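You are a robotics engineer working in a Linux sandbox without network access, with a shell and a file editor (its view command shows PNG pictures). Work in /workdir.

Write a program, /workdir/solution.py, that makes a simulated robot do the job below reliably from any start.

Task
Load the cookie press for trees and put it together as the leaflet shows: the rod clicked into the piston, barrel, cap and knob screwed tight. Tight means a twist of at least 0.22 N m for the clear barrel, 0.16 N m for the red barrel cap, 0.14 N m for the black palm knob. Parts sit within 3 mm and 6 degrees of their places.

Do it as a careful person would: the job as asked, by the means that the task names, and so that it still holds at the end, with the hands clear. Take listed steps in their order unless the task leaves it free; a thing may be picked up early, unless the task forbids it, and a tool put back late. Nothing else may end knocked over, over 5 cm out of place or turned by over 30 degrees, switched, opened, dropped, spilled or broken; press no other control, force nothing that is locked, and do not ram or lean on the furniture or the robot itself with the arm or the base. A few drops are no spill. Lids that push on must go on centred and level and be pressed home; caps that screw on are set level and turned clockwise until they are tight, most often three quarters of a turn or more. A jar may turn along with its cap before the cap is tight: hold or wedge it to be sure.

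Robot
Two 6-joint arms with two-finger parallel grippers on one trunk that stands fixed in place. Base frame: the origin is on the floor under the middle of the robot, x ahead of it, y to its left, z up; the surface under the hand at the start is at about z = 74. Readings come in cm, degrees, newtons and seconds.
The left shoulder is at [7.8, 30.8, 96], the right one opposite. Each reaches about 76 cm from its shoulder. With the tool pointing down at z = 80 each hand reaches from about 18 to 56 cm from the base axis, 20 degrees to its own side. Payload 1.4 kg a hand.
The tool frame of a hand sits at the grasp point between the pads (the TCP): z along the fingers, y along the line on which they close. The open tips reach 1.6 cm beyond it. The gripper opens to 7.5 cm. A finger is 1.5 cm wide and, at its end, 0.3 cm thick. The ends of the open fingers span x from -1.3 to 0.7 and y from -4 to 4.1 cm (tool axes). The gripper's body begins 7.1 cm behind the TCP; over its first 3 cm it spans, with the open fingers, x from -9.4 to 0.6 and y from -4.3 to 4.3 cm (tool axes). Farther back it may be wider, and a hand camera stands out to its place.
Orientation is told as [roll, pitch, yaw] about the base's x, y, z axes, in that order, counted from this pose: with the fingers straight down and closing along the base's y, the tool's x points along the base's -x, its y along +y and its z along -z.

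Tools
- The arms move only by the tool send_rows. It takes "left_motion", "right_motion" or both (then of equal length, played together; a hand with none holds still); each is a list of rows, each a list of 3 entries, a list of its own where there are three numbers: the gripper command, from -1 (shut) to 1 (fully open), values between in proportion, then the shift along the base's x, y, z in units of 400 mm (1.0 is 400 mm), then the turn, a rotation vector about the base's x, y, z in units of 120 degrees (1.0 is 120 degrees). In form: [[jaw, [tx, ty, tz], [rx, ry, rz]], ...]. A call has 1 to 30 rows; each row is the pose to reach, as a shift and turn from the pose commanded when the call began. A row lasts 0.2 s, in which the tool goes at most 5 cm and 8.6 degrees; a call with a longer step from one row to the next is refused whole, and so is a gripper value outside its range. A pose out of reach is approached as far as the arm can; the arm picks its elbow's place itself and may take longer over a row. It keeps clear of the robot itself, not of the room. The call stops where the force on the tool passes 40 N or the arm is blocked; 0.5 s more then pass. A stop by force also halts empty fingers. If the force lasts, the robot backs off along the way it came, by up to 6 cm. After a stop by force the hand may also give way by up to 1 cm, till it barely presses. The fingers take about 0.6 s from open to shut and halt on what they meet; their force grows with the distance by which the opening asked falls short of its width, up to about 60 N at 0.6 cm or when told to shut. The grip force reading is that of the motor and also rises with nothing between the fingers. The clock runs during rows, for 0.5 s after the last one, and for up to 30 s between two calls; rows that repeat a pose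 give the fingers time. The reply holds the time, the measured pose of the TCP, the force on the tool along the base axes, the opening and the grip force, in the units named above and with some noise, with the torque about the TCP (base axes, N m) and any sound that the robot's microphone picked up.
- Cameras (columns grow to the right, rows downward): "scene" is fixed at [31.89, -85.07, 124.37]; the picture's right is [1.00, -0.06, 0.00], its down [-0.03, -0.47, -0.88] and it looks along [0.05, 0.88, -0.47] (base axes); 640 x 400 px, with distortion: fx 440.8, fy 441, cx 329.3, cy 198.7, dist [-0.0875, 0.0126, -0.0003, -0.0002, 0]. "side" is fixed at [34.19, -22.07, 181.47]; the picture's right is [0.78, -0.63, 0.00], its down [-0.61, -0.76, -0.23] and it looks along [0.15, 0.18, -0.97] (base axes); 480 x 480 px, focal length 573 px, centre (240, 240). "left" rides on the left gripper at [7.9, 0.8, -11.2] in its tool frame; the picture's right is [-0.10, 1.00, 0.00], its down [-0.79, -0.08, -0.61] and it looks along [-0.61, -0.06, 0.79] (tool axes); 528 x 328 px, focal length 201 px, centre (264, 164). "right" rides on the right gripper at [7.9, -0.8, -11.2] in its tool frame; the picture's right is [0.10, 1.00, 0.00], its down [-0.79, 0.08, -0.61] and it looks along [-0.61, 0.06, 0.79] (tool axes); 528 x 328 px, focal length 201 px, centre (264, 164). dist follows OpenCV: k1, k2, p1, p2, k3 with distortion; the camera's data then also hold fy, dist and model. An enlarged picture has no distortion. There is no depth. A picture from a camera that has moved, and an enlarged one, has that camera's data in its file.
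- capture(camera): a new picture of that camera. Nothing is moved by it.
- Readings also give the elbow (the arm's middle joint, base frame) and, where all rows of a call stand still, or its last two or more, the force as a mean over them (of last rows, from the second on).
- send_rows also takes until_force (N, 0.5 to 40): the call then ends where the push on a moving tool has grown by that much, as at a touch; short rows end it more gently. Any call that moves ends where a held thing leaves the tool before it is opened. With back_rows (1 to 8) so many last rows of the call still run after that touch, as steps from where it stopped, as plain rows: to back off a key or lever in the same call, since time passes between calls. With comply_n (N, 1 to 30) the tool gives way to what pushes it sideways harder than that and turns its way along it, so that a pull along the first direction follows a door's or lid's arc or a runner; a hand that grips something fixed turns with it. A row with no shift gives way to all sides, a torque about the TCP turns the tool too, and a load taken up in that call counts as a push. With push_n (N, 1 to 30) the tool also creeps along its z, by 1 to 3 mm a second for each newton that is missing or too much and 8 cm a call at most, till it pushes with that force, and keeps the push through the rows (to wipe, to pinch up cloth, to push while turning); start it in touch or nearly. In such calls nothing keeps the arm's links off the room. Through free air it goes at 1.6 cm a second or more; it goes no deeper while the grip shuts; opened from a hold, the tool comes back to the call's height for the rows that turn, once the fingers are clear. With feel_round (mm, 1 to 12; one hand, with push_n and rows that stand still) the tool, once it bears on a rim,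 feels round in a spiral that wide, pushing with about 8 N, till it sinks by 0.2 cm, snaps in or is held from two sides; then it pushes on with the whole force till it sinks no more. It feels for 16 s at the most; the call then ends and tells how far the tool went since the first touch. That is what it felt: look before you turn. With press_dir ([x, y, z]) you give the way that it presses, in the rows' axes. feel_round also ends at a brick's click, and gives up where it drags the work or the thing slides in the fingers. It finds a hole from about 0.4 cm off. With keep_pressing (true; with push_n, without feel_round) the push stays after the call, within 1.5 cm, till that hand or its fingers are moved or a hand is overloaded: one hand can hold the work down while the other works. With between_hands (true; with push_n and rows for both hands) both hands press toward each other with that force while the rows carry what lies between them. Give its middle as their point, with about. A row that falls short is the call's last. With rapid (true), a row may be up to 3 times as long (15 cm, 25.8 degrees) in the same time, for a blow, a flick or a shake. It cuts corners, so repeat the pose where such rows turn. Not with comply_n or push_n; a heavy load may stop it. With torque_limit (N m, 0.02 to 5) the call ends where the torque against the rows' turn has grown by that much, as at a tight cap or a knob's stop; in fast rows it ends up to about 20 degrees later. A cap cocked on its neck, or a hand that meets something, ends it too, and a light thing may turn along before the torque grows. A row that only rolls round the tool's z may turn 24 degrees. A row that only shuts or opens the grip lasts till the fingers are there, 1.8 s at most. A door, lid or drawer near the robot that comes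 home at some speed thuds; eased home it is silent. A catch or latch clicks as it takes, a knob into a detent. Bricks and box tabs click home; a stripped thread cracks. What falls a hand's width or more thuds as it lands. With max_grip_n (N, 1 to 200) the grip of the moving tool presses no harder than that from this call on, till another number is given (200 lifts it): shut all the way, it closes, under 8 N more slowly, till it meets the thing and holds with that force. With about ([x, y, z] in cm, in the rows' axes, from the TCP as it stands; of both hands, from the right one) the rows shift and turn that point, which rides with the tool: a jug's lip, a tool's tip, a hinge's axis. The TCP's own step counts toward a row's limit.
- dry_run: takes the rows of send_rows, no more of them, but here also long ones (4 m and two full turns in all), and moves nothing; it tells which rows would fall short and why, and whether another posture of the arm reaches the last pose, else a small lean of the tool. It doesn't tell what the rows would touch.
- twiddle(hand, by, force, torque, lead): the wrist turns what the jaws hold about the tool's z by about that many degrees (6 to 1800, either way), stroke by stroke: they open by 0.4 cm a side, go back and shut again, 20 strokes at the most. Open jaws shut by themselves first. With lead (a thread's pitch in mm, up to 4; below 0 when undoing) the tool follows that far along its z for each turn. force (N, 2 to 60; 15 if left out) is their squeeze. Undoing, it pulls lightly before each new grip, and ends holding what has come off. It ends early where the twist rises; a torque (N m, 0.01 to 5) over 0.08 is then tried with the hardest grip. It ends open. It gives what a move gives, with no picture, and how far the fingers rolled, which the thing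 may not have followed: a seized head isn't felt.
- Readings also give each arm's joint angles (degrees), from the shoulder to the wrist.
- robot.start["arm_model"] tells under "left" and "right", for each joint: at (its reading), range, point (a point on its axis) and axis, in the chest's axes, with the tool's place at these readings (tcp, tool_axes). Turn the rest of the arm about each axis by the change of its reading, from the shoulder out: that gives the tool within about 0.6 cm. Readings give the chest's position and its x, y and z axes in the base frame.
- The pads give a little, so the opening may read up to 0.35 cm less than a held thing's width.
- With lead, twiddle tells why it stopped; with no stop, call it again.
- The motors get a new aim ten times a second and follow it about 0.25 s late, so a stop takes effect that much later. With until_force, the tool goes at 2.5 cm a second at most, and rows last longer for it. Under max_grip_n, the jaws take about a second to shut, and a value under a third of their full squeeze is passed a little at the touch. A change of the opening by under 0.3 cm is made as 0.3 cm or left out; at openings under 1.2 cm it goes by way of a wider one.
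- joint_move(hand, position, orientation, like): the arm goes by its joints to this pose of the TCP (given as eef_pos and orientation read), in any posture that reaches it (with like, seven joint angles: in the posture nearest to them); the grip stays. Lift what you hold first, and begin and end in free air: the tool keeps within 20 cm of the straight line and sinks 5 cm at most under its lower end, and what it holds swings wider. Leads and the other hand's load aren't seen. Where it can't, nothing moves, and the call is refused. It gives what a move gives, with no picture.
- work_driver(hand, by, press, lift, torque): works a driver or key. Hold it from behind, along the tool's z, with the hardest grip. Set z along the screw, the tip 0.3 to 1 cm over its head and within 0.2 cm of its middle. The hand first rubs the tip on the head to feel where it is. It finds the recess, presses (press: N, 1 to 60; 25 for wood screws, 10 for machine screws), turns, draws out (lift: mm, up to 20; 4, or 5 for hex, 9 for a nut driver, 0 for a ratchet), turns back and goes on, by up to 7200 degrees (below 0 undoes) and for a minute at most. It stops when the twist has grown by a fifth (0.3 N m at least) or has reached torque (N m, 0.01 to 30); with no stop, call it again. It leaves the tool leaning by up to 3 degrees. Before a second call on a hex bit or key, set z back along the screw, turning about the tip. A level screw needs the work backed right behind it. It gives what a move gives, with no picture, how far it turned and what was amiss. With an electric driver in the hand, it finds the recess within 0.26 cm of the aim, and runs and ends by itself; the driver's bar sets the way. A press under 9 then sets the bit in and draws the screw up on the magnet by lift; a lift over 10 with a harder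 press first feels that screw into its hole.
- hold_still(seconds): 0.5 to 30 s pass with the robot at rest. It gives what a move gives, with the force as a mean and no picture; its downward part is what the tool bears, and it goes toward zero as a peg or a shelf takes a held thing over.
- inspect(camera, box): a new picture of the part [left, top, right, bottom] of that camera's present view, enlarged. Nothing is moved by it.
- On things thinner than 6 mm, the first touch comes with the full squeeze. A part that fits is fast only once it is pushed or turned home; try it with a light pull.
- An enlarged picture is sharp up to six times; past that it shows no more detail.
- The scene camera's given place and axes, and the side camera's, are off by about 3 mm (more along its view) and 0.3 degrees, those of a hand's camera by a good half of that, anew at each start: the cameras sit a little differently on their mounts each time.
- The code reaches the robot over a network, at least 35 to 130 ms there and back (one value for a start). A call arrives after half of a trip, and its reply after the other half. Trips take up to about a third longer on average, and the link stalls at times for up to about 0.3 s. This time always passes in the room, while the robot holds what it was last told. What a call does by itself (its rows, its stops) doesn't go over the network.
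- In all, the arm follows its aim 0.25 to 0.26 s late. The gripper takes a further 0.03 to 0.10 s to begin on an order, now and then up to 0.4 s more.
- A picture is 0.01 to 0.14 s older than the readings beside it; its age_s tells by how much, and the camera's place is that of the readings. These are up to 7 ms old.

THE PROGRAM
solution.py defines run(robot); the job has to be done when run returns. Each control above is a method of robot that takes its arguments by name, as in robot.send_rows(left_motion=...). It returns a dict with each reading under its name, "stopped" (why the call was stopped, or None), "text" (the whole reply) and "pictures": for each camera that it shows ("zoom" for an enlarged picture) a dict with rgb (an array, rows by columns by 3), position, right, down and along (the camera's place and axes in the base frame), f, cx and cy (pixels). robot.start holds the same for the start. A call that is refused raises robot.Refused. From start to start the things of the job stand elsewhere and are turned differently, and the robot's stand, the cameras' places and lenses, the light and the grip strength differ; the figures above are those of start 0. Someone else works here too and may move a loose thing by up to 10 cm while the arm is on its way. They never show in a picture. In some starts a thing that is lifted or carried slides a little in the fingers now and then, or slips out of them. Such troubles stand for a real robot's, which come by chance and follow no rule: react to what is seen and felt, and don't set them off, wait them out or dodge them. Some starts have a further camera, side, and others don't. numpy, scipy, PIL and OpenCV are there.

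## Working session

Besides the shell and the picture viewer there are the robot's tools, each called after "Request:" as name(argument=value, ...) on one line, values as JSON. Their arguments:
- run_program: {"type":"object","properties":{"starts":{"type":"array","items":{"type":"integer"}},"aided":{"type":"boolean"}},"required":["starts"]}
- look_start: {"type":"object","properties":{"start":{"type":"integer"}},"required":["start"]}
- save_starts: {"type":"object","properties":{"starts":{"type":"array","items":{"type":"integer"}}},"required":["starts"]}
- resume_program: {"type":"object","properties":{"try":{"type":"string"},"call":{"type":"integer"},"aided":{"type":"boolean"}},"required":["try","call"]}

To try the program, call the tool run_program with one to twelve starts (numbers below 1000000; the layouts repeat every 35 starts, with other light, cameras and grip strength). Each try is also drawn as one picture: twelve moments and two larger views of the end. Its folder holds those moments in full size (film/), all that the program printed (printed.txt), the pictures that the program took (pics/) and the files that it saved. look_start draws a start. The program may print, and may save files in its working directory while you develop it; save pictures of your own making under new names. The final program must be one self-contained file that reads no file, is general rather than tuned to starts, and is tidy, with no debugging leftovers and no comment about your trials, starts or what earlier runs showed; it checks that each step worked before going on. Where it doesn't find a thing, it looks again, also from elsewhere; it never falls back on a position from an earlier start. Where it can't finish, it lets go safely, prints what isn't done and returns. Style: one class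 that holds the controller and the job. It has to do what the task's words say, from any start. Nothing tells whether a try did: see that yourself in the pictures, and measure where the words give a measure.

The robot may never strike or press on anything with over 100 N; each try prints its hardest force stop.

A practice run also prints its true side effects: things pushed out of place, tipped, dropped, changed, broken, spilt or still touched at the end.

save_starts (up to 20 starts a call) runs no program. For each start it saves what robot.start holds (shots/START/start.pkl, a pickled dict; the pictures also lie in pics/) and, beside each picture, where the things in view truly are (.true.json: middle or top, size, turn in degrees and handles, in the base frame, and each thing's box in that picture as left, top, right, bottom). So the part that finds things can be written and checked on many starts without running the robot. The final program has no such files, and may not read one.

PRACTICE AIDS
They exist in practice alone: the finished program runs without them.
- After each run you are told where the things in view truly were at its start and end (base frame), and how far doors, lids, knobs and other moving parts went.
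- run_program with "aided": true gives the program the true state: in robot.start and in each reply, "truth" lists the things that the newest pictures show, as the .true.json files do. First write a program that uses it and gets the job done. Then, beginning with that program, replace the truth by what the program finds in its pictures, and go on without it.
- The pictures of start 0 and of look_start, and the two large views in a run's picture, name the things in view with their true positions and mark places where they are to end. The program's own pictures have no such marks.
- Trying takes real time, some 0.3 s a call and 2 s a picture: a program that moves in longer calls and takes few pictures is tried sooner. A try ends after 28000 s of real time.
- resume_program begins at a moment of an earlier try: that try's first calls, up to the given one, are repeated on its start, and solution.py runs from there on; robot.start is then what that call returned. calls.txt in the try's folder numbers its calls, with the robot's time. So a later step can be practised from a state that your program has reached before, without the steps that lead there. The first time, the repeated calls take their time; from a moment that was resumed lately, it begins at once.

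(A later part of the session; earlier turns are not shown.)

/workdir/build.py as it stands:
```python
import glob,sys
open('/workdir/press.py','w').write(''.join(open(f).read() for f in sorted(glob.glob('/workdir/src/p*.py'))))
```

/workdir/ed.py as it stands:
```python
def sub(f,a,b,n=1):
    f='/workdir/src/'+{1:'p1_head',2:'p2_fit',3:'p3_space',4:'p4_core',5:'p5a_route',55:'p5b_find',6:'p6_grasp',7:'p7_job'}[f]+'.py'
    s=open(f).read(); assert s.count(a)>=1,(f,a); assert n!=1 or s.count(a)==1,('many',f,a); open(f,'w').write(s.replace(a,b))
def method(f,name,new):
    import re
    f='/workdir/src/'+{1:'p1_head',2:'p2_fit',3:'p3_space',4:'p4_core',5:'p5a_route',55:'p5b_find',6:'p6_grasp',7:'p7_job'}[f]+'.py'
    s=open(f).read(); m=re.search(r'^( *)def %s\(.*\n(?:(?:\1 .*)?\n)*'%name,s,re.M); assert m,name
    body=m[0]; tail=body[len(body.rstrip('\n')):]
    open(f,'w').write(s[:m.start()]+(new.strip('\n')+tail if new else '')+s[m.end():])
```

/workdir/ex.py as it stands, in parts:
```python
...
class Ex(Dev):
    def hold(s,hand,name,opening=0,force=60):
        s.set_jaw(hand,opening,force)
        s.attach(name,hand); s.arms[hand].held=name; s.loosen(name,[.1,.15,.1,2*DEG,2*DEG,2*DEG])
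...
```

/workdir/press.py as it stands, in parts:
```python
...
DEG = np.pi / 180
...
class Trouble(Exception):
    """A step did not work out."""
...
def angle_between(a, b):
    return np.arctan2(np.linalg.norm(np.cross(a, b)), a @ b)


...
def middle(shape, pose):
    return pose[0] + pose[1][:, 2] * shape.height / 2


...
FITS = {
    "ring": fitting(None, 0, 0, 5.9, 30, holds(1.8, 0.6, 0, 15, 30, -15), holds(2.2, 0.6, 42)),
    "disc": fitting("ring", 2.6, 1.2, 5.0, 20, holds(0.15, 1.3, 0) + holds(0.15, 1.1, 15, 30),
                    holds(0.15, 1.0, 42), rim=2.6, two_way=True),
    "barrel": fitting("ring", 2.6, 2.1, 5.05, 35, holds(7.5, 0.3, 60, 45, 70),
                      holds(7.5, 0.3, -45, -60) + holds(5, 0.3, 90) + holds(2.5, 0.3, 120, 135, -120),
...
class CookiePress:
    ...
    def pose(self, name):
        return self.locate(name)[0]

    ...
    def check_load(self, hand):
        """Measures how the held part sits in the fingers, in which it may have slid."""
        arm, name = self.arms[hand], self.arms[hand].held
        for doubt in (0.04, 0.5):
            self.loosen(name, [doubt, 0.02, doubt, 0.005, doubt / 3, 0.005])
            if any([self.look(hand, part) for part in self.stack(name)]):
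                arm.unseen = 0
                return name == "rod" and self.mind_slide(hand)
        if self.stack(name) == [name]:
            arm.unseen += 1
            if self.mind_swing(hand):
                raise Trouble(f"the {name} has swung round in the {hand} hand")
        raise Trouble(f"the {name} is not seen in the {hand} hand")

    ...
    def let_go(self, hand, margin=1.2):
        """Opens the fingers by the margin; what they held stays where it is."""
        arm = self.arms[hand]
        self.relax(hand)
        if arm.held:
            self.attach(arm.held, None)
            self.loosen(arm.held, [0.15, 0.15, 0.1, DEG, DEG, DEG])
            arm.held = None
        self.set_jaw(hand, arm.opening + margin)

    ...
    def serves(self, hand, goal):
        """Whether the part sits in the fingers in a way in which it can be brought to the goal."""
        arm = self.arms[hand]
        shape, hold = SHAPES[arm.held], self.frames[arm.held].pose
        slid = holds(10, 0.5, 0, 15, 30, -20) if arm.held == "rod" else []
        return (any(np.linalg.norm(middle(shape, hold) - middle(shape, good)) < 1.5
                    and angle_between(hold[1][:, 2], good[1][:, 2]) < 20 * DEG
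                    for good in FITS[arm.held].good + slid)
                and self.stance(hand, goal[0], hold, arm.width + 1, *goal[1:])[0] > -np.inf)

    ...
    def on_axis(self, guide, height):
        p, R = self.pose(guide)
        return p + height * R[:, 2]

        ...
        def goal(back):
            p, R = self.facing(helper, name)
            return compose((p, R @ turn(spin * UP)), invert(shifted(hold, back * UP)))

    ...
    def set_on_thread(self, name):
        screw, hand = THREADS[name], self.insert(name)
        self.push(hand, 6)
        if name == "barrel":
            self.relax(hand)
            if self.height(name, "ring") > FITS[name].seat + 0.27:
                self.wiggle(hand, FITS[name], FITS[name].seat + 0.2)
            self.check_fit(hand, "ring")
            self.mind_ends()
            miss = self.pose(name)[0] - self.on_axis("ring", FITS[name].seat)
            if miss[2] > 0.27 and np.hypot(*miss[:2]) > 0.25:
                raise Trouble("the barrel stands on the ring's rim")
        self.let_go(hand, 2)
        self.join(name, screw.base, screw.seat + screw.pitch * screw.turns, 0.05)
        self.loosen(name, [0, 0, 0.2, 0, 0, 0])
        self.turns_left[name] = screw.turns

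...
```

View /workdir/runs/056_start75/film.png

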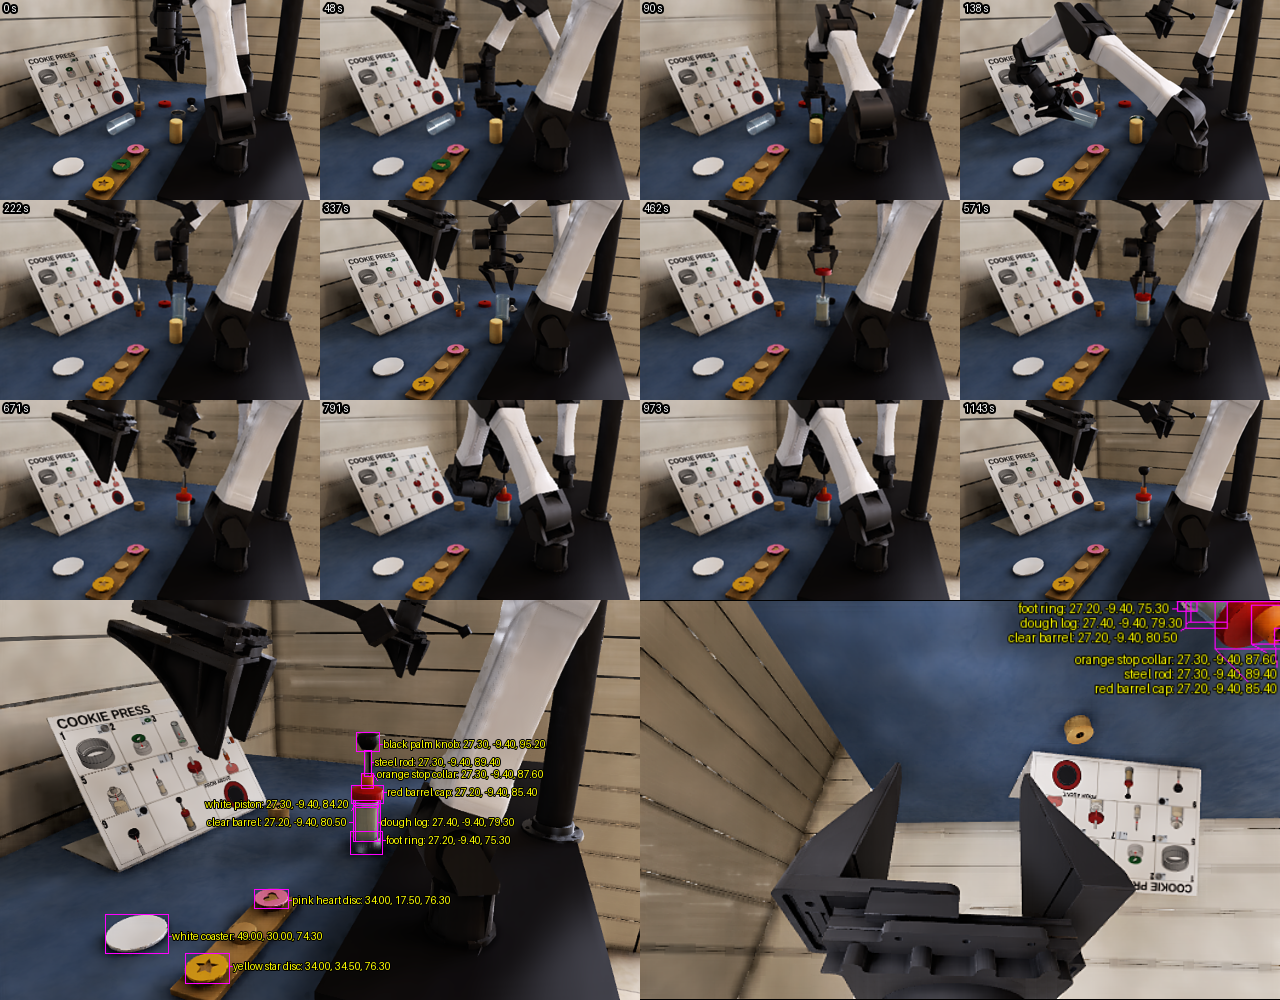

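```bash
cd /workdir; sed -n 1,40p solution.py; grep -n "#" solution.py | cut -c1-150; python - <<'E'
import ast,re
s=open('solution.py').read(); t=ast.parse(s)
names=[n.name for n in ast.walk(t) if isinstance(n,ast.FunctionDef)]+[x.id for n in t.body if isinstance(n,ast.Assign) for tg in n.targets for x in ast.walk(tg) if isinstance(x,ast.Name)]
print([n for n in names if len(re.findall(r'\b%s\b'%n,s))<2]); print(len(s.split('\n')), [n.name for n in t.body if isinstance(n,ast.ClassDef)])
E
sed -n 183,195p src/p3_space.py
```

```text
"""Loads the cookie press for trees and puts it together as its leaflet shows.

Lengths are in cm and angles in radians unless a name says otherwise. A pose is a pair (p, R).
Every part is a body of revolution, with p in the middle of its foot and R[:, 2] along its axis.
One Kalman filter holds the poses of the parts and the errors of arms and cameras. It is fed by
fitting the parts' outlines to pictures, and all motion is planned in its corrected frame.
"""
import re
from contextlib import suppress
from itertools import product
from types import SimpleNamespace as Record

import cv2
import numpy as np
from scipy import ndimage
from scipy.spatial import ConvexHull, cKDTree
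from scipy.spatial.transform import Rotation

DEG = np.pi / 180
UP = np.array([0.0, 0.0, 1.0])
TOOL_DOWN = np.diag([-1.0, 1.0, -1.0])
HANDS = ("left", "right")
CAMERAS = HANDS + ("scene",)
TABLE_Z = 74.0
FULL_OPENING = 7.5
TIP = 1.6  # how far the fingertips reach beyond the TCP


class Trouble(Exception):
    """A step did not work out."""


# ---------------------------------------------------------------- geometry

def unit(v):
    v = np.asarray(v, float)
    return v / np.maximum(np.linalg.norm(v, axis=-1, keepdims=True), 1e-12)


def dot(a, b):
26:TIP = 1.6  # how far the fingertips reach beyond the TCP
33:# ---------------------------------------------------------------- geometry
112:# ---------------------------------------------------------------- the gripper
135:# ---------------------------------------------------------------- the things on the table
145:        cells[55:-55] = 0  # only the threads at its ends hide what is behind them
248:# ---------------------------------------------------------------- the arms' kinematics
320:# An arm's errors: offset, sag per N m and play of each joint, then shift and turn of its foot.
349:GIVE = np.array([0.72, 0.79, 0.82, 6.5, 7, 5.7]) * DEG  # how far each joint yields per N m
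370:# ---------------------------------------------------------------- pictures
372:# Ranges of hue in degrees, saturation and brightness.
443:# ---------------------------------------------------------------- fitting outlines to pictures
582:# ---------------------------------------------------------------- searching pictures
685:# ---------------------------------------------------------------- room to move
775:# The robot keeps its hands out of these parts of itself.
826:# ---------------------------------------------------------------- what goes where
874:# ---------------------------------------------------------------- the controller and the job
884:        self.unproven = {}  # things that have been seen from one place only, and that place
885:        self.random, self.variety = np.random.default_rng(0), 0  # to plan otherwise after a failure
886:        self.barrel_top = np.zeros(3)  # the way its upper end points, once that has been felt
907:    # ---- the filter
1010:    # ---- looking
1091:    # ---- moving
1125:            arm.aim = arm.angles + arm.force[2] * give  # an overload has made the robot give up its push
1186:                    arm.aim = arm.angles  # the arm has come along, so it was not pressing
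1199:    # ---- keeping clear
1295:    # ---- finding things
1471:    # ---- taking and setting down
1824:    # ---- fitting parts together
2024:    # ---- screwing
2291:    # ---- the job
['__init__']
2371 ['Trouble', 'CookiePress']
BY_THE_RING = "ring", holds(1.4, 0.7, -68, -78), [(rise, pull) for rise in (7.5, 9.5, 12) for pull in (0, 5, 10)]
THREADS = {
    "barrel": thread("ring", 1.5, 0.2, 3.1, gripped(9, 0, 0), 0.38, *BY_THE_RING),
    "cap": thread("barrel", 8.8, 0.2, 3, gripped(0.55, 1.5, -13), 0.3, *BY_THE_RING),
    "knob": thread("rod", 9.82, 0.13, 5.9, gripped(1.9, 0.8, 15), 0.18,
                   "rod", holds(7, 0.9, -72, -65, -80), [(0, 0)]),
}
```

Request:
run_program(starts=[82,83,84,85,86,87,88,89])

```text
start 82: the program ran to its end; ended at 1161 s after 876 calls; force stops 0; side effects: none; picture: runs/057_start82/film.png
truly, at the start (base frame, cm): foot ring middle [41.6, -1.7, 75.3], turned 114.0 degrees; green tree disc middle [63.6, 15.6, 76.3], turned -135.0 degrees; dough log middle [64.2, 28.1, 77.8], turned -65.0 degrees; white piston middle [58.8, -14.3, 75.1], turned 36.0 degrees; orange stop collar middle [40.8, -27.1, 75.2], turned 139.0 degrees; clear barrel middle [70.6, -4.3, 76.6], turned -82.0 degrees; steel rod middle [44.6, -26.2, 80.1], turned -135.0 degrees; red barrel cap middle [27.1, -32.4, 75.0], turned 151.0 degrees; black palm knob middle [29.8, -11.7, 75.4], turned 10.0 degrees; pink heart disc middle [57.6, 9.6, 76.3], turned -135.0 degrees
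truly, at the end (base frame, cm): foot ring middle [32.0, -0.8, 75.3], turned 40.0 degrees; green tree disc middle [31.9, -0.8, 75.3], turned 144.0 degrees; dough log middle [31.8, -0.7, 79.3], turned -132.0 degrees; white piston middle [32.0, -0.8, 84.2], turned 42.0 degrees; orange stop collar middle [31.9, -0.8, 87.6], turned -172.0 degrees; clear barrel middle [32.0, -0.8, 80.5], turned 9.0 degrees; steel rod middle [32.0, -0.8, 89.4], turned -106.0 degrees; red barrel cap middle [32.0, -0.8, 85.4], turned -63.0 degrees; black palm knob middle [32.0, -0.9, 95.2], turned 3.0 degrees
Trouble with 'lay the tree disc into the ring': the disc does not sit in its place
Trouble with 'lay the tree disc into the ring': the disc does not sit in its place
Trouble with 'lay the tree disc into the ring': the disc does not sit in its place
Trouble with 'screw the barrel tight': the barrel is the wrong way up
The cookie press is ready.

start 83: the program ran to its end; ended at 975 s after 909 calls; force stops 0; side effects: none; picture: runs/057_start83/film.png
truly, at the start (base frame, cm): foot ring middle [39.6, -7.9, 75.3], turned 87.0 degrees; green tree disc middle [34.0, 20.5, 76.3], turned -87.0 degrees; dough log middle [63.2, 22.4, 77.8], turned -72.0 degrees; white piston middle [27.9, 2.6, 75.1], turned -22.0 degrees; orange stop collar middle [30.3, -38.7, 75.2], turned 109.0 degrees; clear barrel middle [50.2, 7.5, 76.6], turned -179.0 degrees; steel rod middle [50.0, -22.0, 80.1], turned -90.0 degrees; red barrel cap middle [46.4, -29.7, 75.0], turned -117.0 degrees; black palm knob middle [52.8, -14.3, 75.4], turned 23.0 degrees; pink heart disc middle [34.0, 12.5, 76.3], turned -90.0 degrees; yellow star disc middle [34.0, 29.5, 76.3], turned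 -90.0 degrees; white coaster middle [49.0, 25.0, 74.3], turned -90.0 degrees
truly, at the end (base frame, cm): foot ring middle [35.8, 1.9, 75.3], turned 44.0 degrees; green tree disc middle [35.9, 1.8, 75.3], turned -110.0 degrees; dough log middle [63.2, 22.4, 77.8], turned -72.0 degrees; white piston middle [27.9, 2.6, 75.1], turned -22.0 degrees; orange stop collar middle [30.3, -38.7, 75.2], turned 109.0 degrees; clear barrel middle [35.8, 1.9, 81.1], turned 57.0 degrees; steel rod middle [50.0, -22.0, 80.1], turned -90.0 degrees; red barrel cap middle [46.4, -29.7, 75.0], turned -117.0 degrees; black palm knob middle [52.8, -14.3, 75.4], turned 23.0 degrees; yellow star disc middle [34.0, 29.5, 76.3], turned -90.0 degrees; pink heart disc middle [34.0, 12.5, 76.3], turned -90.0 degrees; white coaster middle [49.0, 25.0, 74.3], turned -90.0 degrees
Trouble with 'lay the tree disc into the ring': the disc does not sit in its place
Trouble with 'lay the tree disc into the ring': the ring slipped out of the right hand
Trouble with 'screw the barrel tight': the barrel stands on the ring's rim
Trouble with 'screw the barrel tight': the ring is not where it was
Trouble with 'screw the barrel tight': the ring is nowhere to be seen
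Trouble with 'screw the barrel tight': the ring is nowhere to be seen
Trouble with 'screw the barrel tight': the ring is not where it was
Trouble with 'screw the barrel tight': the ring is not where it was
Trouble with 'screw the barrel tight': the ring is nowhere to be seen
Trouble with 'screw the barrel tight': the ring is nowhere to be seen
Not done: screw the barrel tight; load the dough; put the piston in; click the rod into the piston; screw the cap tight; slide the collar on; screw the knob tight

start 84: the program ran to its end; ended at 583 s after 583 calls; force stops 0; side effects: cp heart was pushed out of place; picture: runs/057_start84/film.png
truly, at the start (base frame, cm): foot ring middle [39.3, -13.5, 75.3], turned 17.0 degrees; green tree disc middle [39.5, 20.9, 76.3], turned -91.0 degrees; dough log middle [62.4, 27.4, 76.1], turned -73.0 degrees; white piston middle [37.9, -35.5, 75.1], turned -35.0 degrees; orange stop collar middle [49.2, -24.4, 75.2], turned 64.0 degrees; clear barrel middle [51.4, -3.4, 76.6], turned 164.0 degrees; steel rod middle [55.0, -22.0, 80.1], turned -90.0 degrees; red barrel cap middle [58.6, -38.3, 75.0], turned 90.0 degrees; black palm knob middle [59.5, -30.6, 75.4], turned 55.0 degrees; pink heart disc middle [39.0, 12.5, 76.3], turned -90.0 degrees; yellow star disc middle [39.0, 29.5, 76.3], turned -90.0 degrees; white coaster middle [51.8, 24.8, 74.3], turned -61.0 degrees
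truly, at the end (base frame, cm): foot ring middle [34.6, -4.2, 77.0], turned 136.0 degrees; green tree disc middle [34.6, -4.1, 77.1], turned -50.0 degrees; dough log middle [43.1, 6.5, 76.6], turned 44.0 degrees; white piston middle [37.9, -35.5, 75.1], turned -35.0 degrees; orange stop collar middle [49.2, -24.4, 75.2], turned 64.0 degrees; clear barrel middle [38.9, -1.3, 76.8], turned 128.0 degrees; steel rod middle [55.0, -22.0, 80.1], turned -90.0 degrees; red barrel cap middle [58.6, -38.3, 75.0], turned 90.0 degrees; black palm knob middle [59.5, -30.6, 75.4], turned 55.0 degrees; yellow star disc middle [39.0, 29.5, 76.3], turned -90.0 degrees; pink heart disc middle [38.1, 15.2, 76.0], turned -124.0 degrees; white coaster middle [51.8, 24.8, 74.3], turned -61.0 degrees
Trouble with 'lay the tree disc into the ring': the disc does not sit in its place
Trouble with 'load the dough': the dough is not seen in the left hand
Trouble with 'load the dough': the barrel is not where it was
Trouble with 'load the dough': the disc is not where it was
Trouble with 'load the dough': the disc is not where it was
Trouble with 'load the dough': the disc is not where it was
Trouble with 'load the dough': the ring is nowhere to be seen
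Trouble with 'load the dough': the disc is not where it was
Trouble with 'load the dough': the disc is not where it was
Not done: load the dough; put the piston in; click the rod into the piston; screw the cap tight; slide the collar on; screw the knob tight

start 85: the program ran to its end; ended at 1060 s after 815 calls; force stops 0; side effects: none; picture: runs/057_start85/film.png
truly, at the start (base frame, cm): foot ring middle [51.3, -4.4, 75.3], turned 176.0 degrees; green tree disc middle [28.6, 21.4, 76.3], turned -88.0 degrees; dough log middle [56.9, 9.3, 77.8], turned 40.0 degrees; white piston middle [39.8, 10.6, 75.1], turned 100.0 degrees; orange stop collar middle [36.9, -32.2, 75.2], turned 62.0 degrees; clear barrel middle [35.7, -9.2, 76.6], turned -119.0 degrees; steel rod middle [45.0, -22.0, 80.1], turned -90.0 degrees; red barrel cap middle [38.7, -23.6, 75.0], turned -29.0 degrees; black palm knob middle [24.0, -3.9, 75.4], turned 177.0 degrees; pink heart disc middle [29.0, 12.5, 76.3], turned -90.0 degrees; yellow star disc middle [29.0, 29.5, 76.3], turned -90.0 degrees; white coaster middle [44.0, 25.0, 74.3], turned -90.0 degrees
truly, at the end (base frame, cm): foot ring middle [30.2, 2.8, 75.3], turned 145.0 degrees; green tree disc middle [30.2, 2.9, 75.3], turned -170.0 degrees; dough log middle [30.3, 2.8, 79.3], turned -7.0 degrees; white piston middle [30.2, 2.8, 84.2], turned 53.0 degrees; orange stop collar middle [30.3, 2.8, 87.6], turned 127.0 degrees; clear barrel middle [30.2, 2.8, 80.5], turned 83.0 degrees; steel rod middle [30.2, 2.8, 89.4], turned -80.0 degrees; red barrel cap middle [30.2, 2.8, 85.4], turned -113.0 degrees; black palm knob middle [30.2, 2.8, 95.2], turned -148.0 degrees; yellow star disc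 middle [29.0, 29.5, 76.3], turned -90.0 degrees; white coaster middle [44.0, 25.0, 74.3], turned -90.0 degrees; pink heart disc middle [29.0, 12.5, 76.3], turned -90.0 degrees
Trouble with 'screw the barrel tight': the barrel is the wrong way up
The cookie press is ready.

start 86: the program ran to its end; ended at 1049 s after 799 calls; force stops 0; side effects: none; picture: runs/057_start86/film.png
truly, at the start (base frame, cm): foot ring middle [51.0, 14.8, 75.3], turned 49.0 degrees; green tree disc middle [34.0, 21.0, 76.3], turned -90.0 degrees; dough log middle [42.1, 9.9, 77.8], turned -158.0 degrees; white piston middle [39.8, -28.4, 75.1], turned -42.0 degrees; orange stop collar middle [32.1, -46.3, 75.2], turned -155.0 degrees; clear barrel middle [36.1, -5.9, 76.6], turned -68.0 degrees; steel rod middle [50.0, -22.0, 80.1], turned -90.0 degrees; red barrel cap middle [46.7, -11.0, 75.0], turned 43.0 degrees; black palm knob middle [34.6, -18.1, 75.4], turned -128.0 degrees; pink heart disc middle [34.0, 12.5, 76.3], turned -90.0 degrees; yellow star disc middle [34.0, 29.5, 76.3], turned -90.0 degrees; white coaster middle [49.0, 25.0, 74.3], turned -90.0 degrees; leaflet middle [67.8, 8.6, 87.3], turned -92.0 degrees
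truly, at the end (base frame, cm): foot ring middle [29.3, 4.0, 75.3], turned -121.0 degrees; green tree disc middle [29.2, 4.1, 75.3], turned -178.0 degrees; dough log middle [29.3, 4.1, 79.3], turned 161.0 degrees; white piston middle [29.3, 4.1, 84.2], turned -8.0 degrees; orange stop collar middle [29.3, 4.0, 87.6], turned -66.0 degrees; clear barrel middle [29.3, 4.0, 80.5], turned -135.0 degrees; steel rod middle [29.3, 4.1, 89.4], turned -64.0 degrees; red barrel cap middle [29.3, 4.0, 85.4], turned 98.0 degrees; black palm knob middle [29.3, 4.1, 95.2], turned -91.0 degrees; yellow star disc middle [34.0, 29.5, 76.3], turned -90.0 degrees; pink heart disc middle [34.0, 12.5, 76.3], turned -90.0 degrees; white coaster middle [49.0, 25.0, 74.3], turned -90.0 degrees
Trouble with 'screw the barrel tight': the barrel is the wrong way up
The cookie press is ready.

start 87: the program ran to its end; ended at 982 s after 774 calls; force stops 0; side effects: none; picture: runs/057_start87/film.png
truly, at the start (base frame, cm): foot ring middle [32.1, -25.9, 75.3], turned 93.0 degrees; green tree disc middle [34.0, 31.0, 76.3], turned -90.0 degrees; dough log middle [44.2, 19.8, 77.8], turned 131.0 degrees; white piston middle [38.5, 4.9, 75.1], turned -62.0 degrees; orange stop collar middle [41.7, -12.0, 75.2], turned 115.0 degrees; clear barrel middle [59.4, 30.2, 76.6], turned 117.0 degrees; steel rod middle [50.0, -12.0, 80.1], turned -90.0 degrees; red barrel cap middle [27.5, 5.4, 75.0], turned 48.0 degrees; black palm knob middle [33.6, -9.5, 75.4], turned -134.0 degrees; yellow star disc middle [34.0, 39.5, 76.3], turned -90.0 degrees; pink heart disc middle [34.0, 22.5, 76.3], turned -90.0 degrees; white coaster middle [49.0, 35.0, 74.3], turned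 -90.0 degrees; leaflet middle [70.0, -6.1, 87.3], turned -85.0 degrees
truly, at the end (base frame, cm): foot ring middle [28.8, -3.4, 75.3], turned 101.0 degrees; green tree disc middle [28.7, -3.4, 75.3], turned 148.0 degrees; dough log middle [28.6, -3.3, 79.3], turned 68.0 degrees; white piston middle [28.7, -3.4, 84.2], turned -173.0 degrees; orange stop collar middle [28.7, -3.4, 87.6], turned 143.0 degrees; clear barrel middle [28.8, -3.4, 80.5], turned 27.0 degrees; steel rod middle [28.7, -3.4, 89.4], turned -93.0 degrees; red barrel cap middle [28.8, -3.4, 85.4], turned -176.0 degrees; black palm knob middle [28.8, -3.4, 95.2], turned -79.0 degrees; yellow star disc middle [34.0, 39.5, 76.3], turned -90.0 degrees; pink heart disc middle [34.0, 22.5, 76.3], turned -90.0 degrees; white coaster middle [49.0, 35.0, 74.3], turned -90.0 degrees
The cookie press is ready.

start 88: the program ran to its end; ended at 962 s after 725 calls; force stops 0; side effects: none; picture: runs/057_start88/film.png
truly, at the start (base frame, cm): foot ring middle [44.1, 2.4, 75.3], turned -63.0 degrees; green tree disc middle [34.0, 21.0, 76.3], turned -90.0 degrees; dough log middle [53.1, 11.9, 77.8], turned 22.0 degrees; white piston middle [26.1, -6.3, 75.1], turned 80.0 degrees; orange stop collar middle [58.4, -14.2, 75.2], turned -103.0 degrees; clear barrel middle [48.2, -10.2, 76.6], turned 72.0 degrees; steel rod middle [50.0, -22.0, 80.1], turned -90.0 degrees; red barrel cap middle [29.8, -21.3, 75.0], turned -96.0 degrees; black palm knob middle [35.3, -31.0, 75.4], turned -84.0 degrees; pink heart disc middle [34.0, 12.5, 76.3], turned -90.0 degrees; yellow star disc middle [34.0, 29.5, 76.3], turned -90.0 degrees; white coaster middle [49.0, 25.0, 74.3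], turned -90.0 degrees
truly, at the end (base frame, cm): foot ring middle [28.7, 0.5, 75.3], turned -33.0 degrees; green tree disc middle [28.7, 0.5, 75.3], turned -172.0 degrees; dough log middle [28.6, 0.4, 79.3], turned -28.0 degrees; white piston middle [28.7, 0.5, 84.2], turned 77.0 degrees; orange stop collar middle [28.7, 0.5, 87.6], turned -73.0 degrees; clear barrel middle [28.7, 0.5, 80.5], turned 63.0 degrees; steel rod middle [28.7, 0.5, 89.4], turned -67.0 degrees; red barrel cap middle [28.7, 0.5, 85.4], turned 165.0 degrees; black palm knob middle [28.7, 0.5, 95.2], turned -37.0 degrees; yellow star disc middle [34.0, 29.5, 76.3], turned -90.0 degrees; pink heart disc middle [34.0, 12.5, 76.3], turned -90.0 degrees; white coaster middle [49.0, 25.0, 74.3], turned -90.0 degrees
Trouble with 'stand the foot ring up': the ring has been moved
Trouble with 'stand the foot ring up': the ring has been moved
The cookie press is ready.

start 89: the program ran to its end; ended at 1142 s after 884 calls; force stops 0; side effects: none; picture: runs/057_start89/film.png
truly, at the start (base frame, cm): foot ring middle [41.9, 1.2, 75.3], turned 75.0 degrees; green tree disc middle [29.0, 36.0, 76.3], turned -90.0 degrees; dough log middle [32.7, 16.9, 77.8], turned -164.0 degrees; white piston middle [21.5, -1.2, 75.1], turned -137.0 degrees; orange stop collar middle [55.2, -5.9, 75.2], turned 140.0 degrees; clear barrel middle [50.5, 16.7, 76.6], turned 30.0 degrees; steel rod middle [45.0, -7.0, 80.1], turned -90.0 degrees; red barrel cap middle [22.5, -23.3, 75.0], turned 130.0 degrees; black palm knob middle [35.1, -17.2, 75.4], turned 34.0 degrees; pink heart disc middle [29.0, 27.5, 76.3], turned -90.0 degrees; white coaster middle [44.0, 40.0,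 74.3], turned -90.0 degrees; yellow star disc middle [29.0, 44.5, 76.3], turned -90.0 degrees
truly, at the end (base frame, cm): foot ring middle [31.0, 3.5, 75.3], turned 94.0 degrees; green tree disc middle [31.0, 3.6, 75.3], turned -74.0 degrees; dough log middle [31.2, 3.4, 79.3], turned 165.0 degrees; white piston middle [31.1, 3.5, 84.2], turned -162.0 degrees; orange stop collar middle [31.0, 3.5, 87.6], turned 171.0 degrees; clear barrel middle [31.0, 3.5, 80.5], turned -48.0 degrees; steel rod middle [31.0, 3.5, 89.4], turned -93.0 degrees; red barrel cap middle [31.0, 3.5, 85.4], turned 28.0 degrees; black palm knob middle [31.0, 3.5, 95.2], turned 63.0 degrees; yellow star disc middle [29.0, 44.5, 76.3], turned -90.0 degrees; pink heart disc middle [29.0, 27.5, 76.3], turned -90.0 degrees; white coaster middle [44.0, 40.0, 74.3], turned -90.0 degrees
Trouble with 'screw the barrel tight': the barrel is the wrong way up
Trouble with 'screw the barrel tight': the barrel is not tight yet
The cookie press is ready.
```

```bash
cd /workdir; python - <<'E'
import cv2,numpy as np,glob
def sheet(run,sel,out):
    fs=sorted(glob.glob('runs/%s/pics/*.png'%run),key=lambda f:int(f.split('/')[-1].split('_')[0]))
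    fs=sel(fs); ims=[]
    for f in fs:
        im=cv2.resize(cv2.imread(f),(240,160)); cv2.putText(im,f.split('/')[-1][:-4],(3,12),0,.4,(0,255,255)); ims.append(im)
    ims+=[np.zeros_like(ims[0])]*(-len(ims)%8)
    cv2.imwrite(out,np.vstack([np.hstack(ims[i:i+8]) for i in range(0,len(ims),8)]))
n=lambda f:int(f.split('/')[-1].split('_')[0])
sheet('057_start83',lambda fs:[f for f in fs if 170<n(f)<420 and 'zoom' in f][::2][:56],'/tmp/a.png')
sheet('057_start84',lambda fs:[f for f in fs if 250<n(f)<480][::2][:56],'/tmp/b.png')
E
```

```text
(no output)
```

View /tmp/a.png

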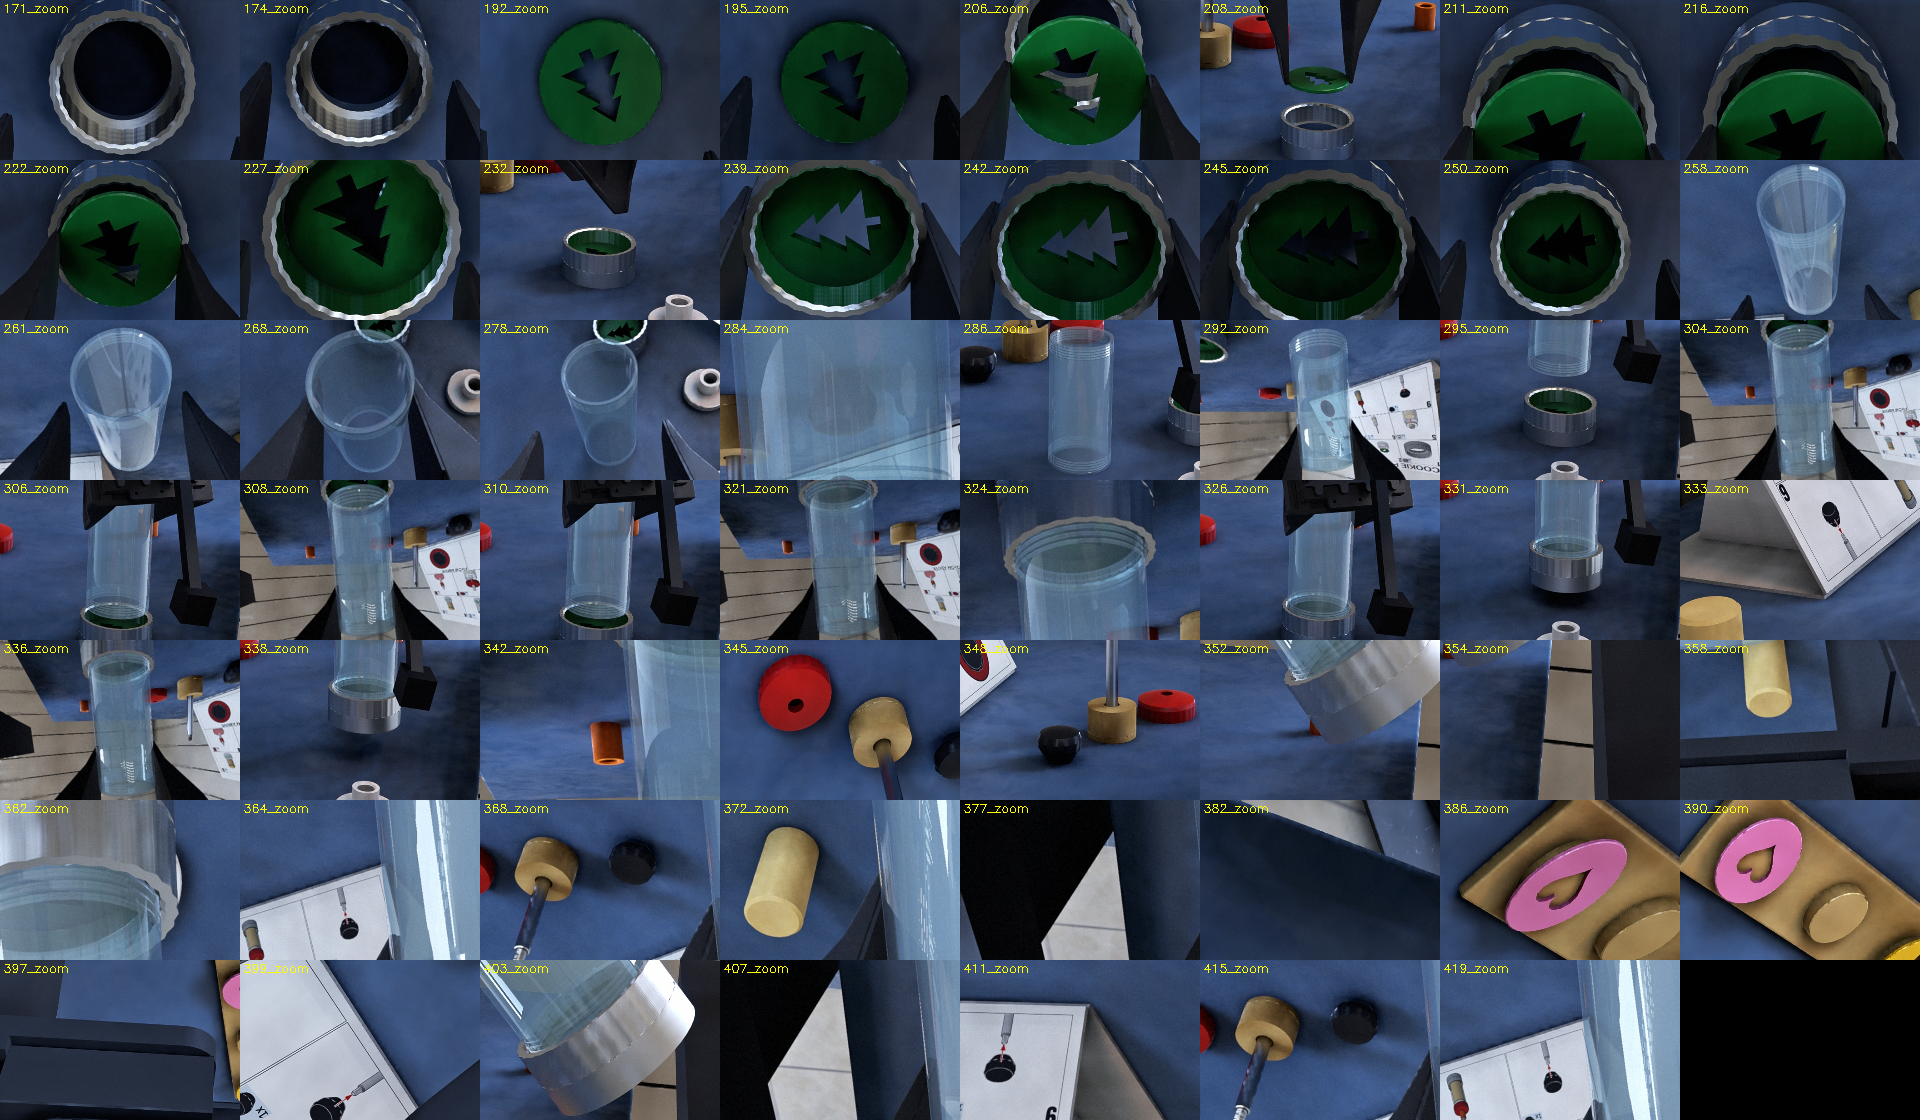

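View /tmp/b.png

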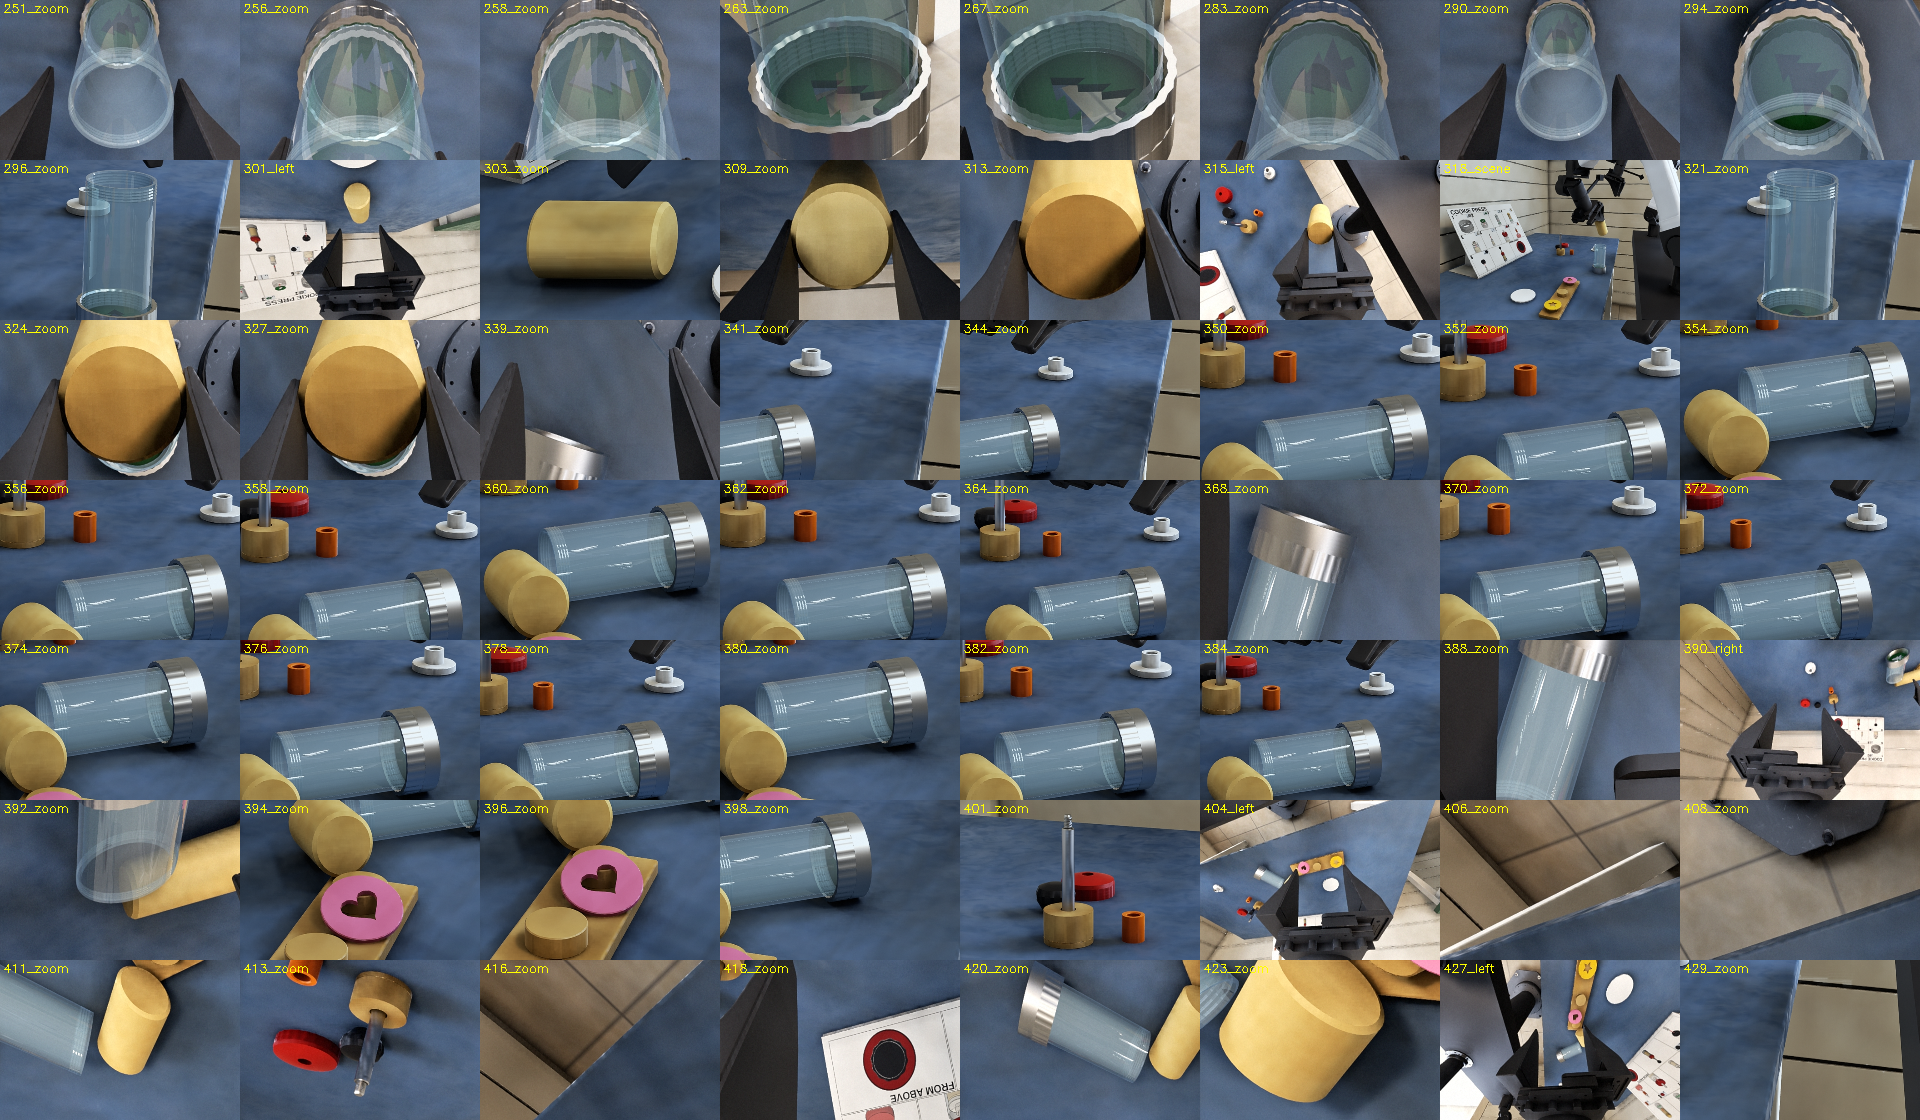

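```bash
cd /workdir; python - <<'E'
from ed import *
sub(7,'''            miss = self.pose(name)[0] - self.on_axis("ring", FITS[name].seat)
            if miss[2] > 0.27 and np.hypot(*miss[:2]) > 0.25:
                raise Trouble("the barrel stands on the ring's rim")
''','')
sub(6,'''                arm.unseen = 0
                return name''','''                return name''')
sub(6,'''            arm.held = None
        self.set_jaw''','''            arm.held, arm.unseen = None, 0
        self.set_jaw''')
sub(6,'''"""Whether the part sits in the fingers in a way in which it can be brought to the goal."""''','''"""Whether the part sits in the fingers, beyond doubt, in a way in which it can be brought to the goal."""''')
sub(6,'''        return (any(np.linalg.norm(middle(shape, hold) - middle(shape, good)) < 1.5
                    and angle_between(hold[1][:, 2], good[1][:, 2]) < 20 * DEG
                    for good in FITS[arm.held].good + slid)
''','''        return (not arm.unseen
                and any(np.linalg.norm(middle(shape, hold) - middle(shape, good)) < 1.5
                        and angle_between(hold[1][:, 2], good[1][:, 2]) < 20 * DEG
                        for good in FITS[arm.held].good + slid)
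''')
E
python build.py && python -c "import press" && cp solution.py solution_056.txt && cp press.py solution.py; diff solution_056.txt solution.py; awk 'length>120' solution.py | wc -l
```

```text
1528d1527
<                 arm.unseen = 0
1628c1627
<             arm.held = None
---
>             arm.held, arm.unseen = None, 0
1686c1685
<         """Whether the part sits in the fingers in a way in which it can be brought to the goal."""
---
>         """Whether the part sits in the fingers, beyond doubt, in a way in which it can be brought to the goal."""
1690,1692c1689,1692
<         return (any(np.linalg.norm(middle(shape, hold) - middle(shape, good)) < 1.5
<                     and angle_between(hold[1][:, 2], good[1][:, 2]) < 20 * DEG
<                     for good in FITS[arm.held].good + slid)
---
>         return (not arm.unseen
>                 and any(np.linalg.norm(middle(shape, hold) - middle(shape, good)) < 1.5
>                         and angle_between(hold[1][:, 2], good[1][:, 2]) < 20 * DEG
>                         for good in FITS[arm.held].good + slid)
2223,2225d2222
<             miss = self.pose(name)[0] - self.on_axis("ring", FITS[name].seat)
<             if miss[2] > 0.27 and np.hypot(*miss[:2]) > 0.25:
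<                 raise Trouble("the barrel stands on the ring's rim")
0
```

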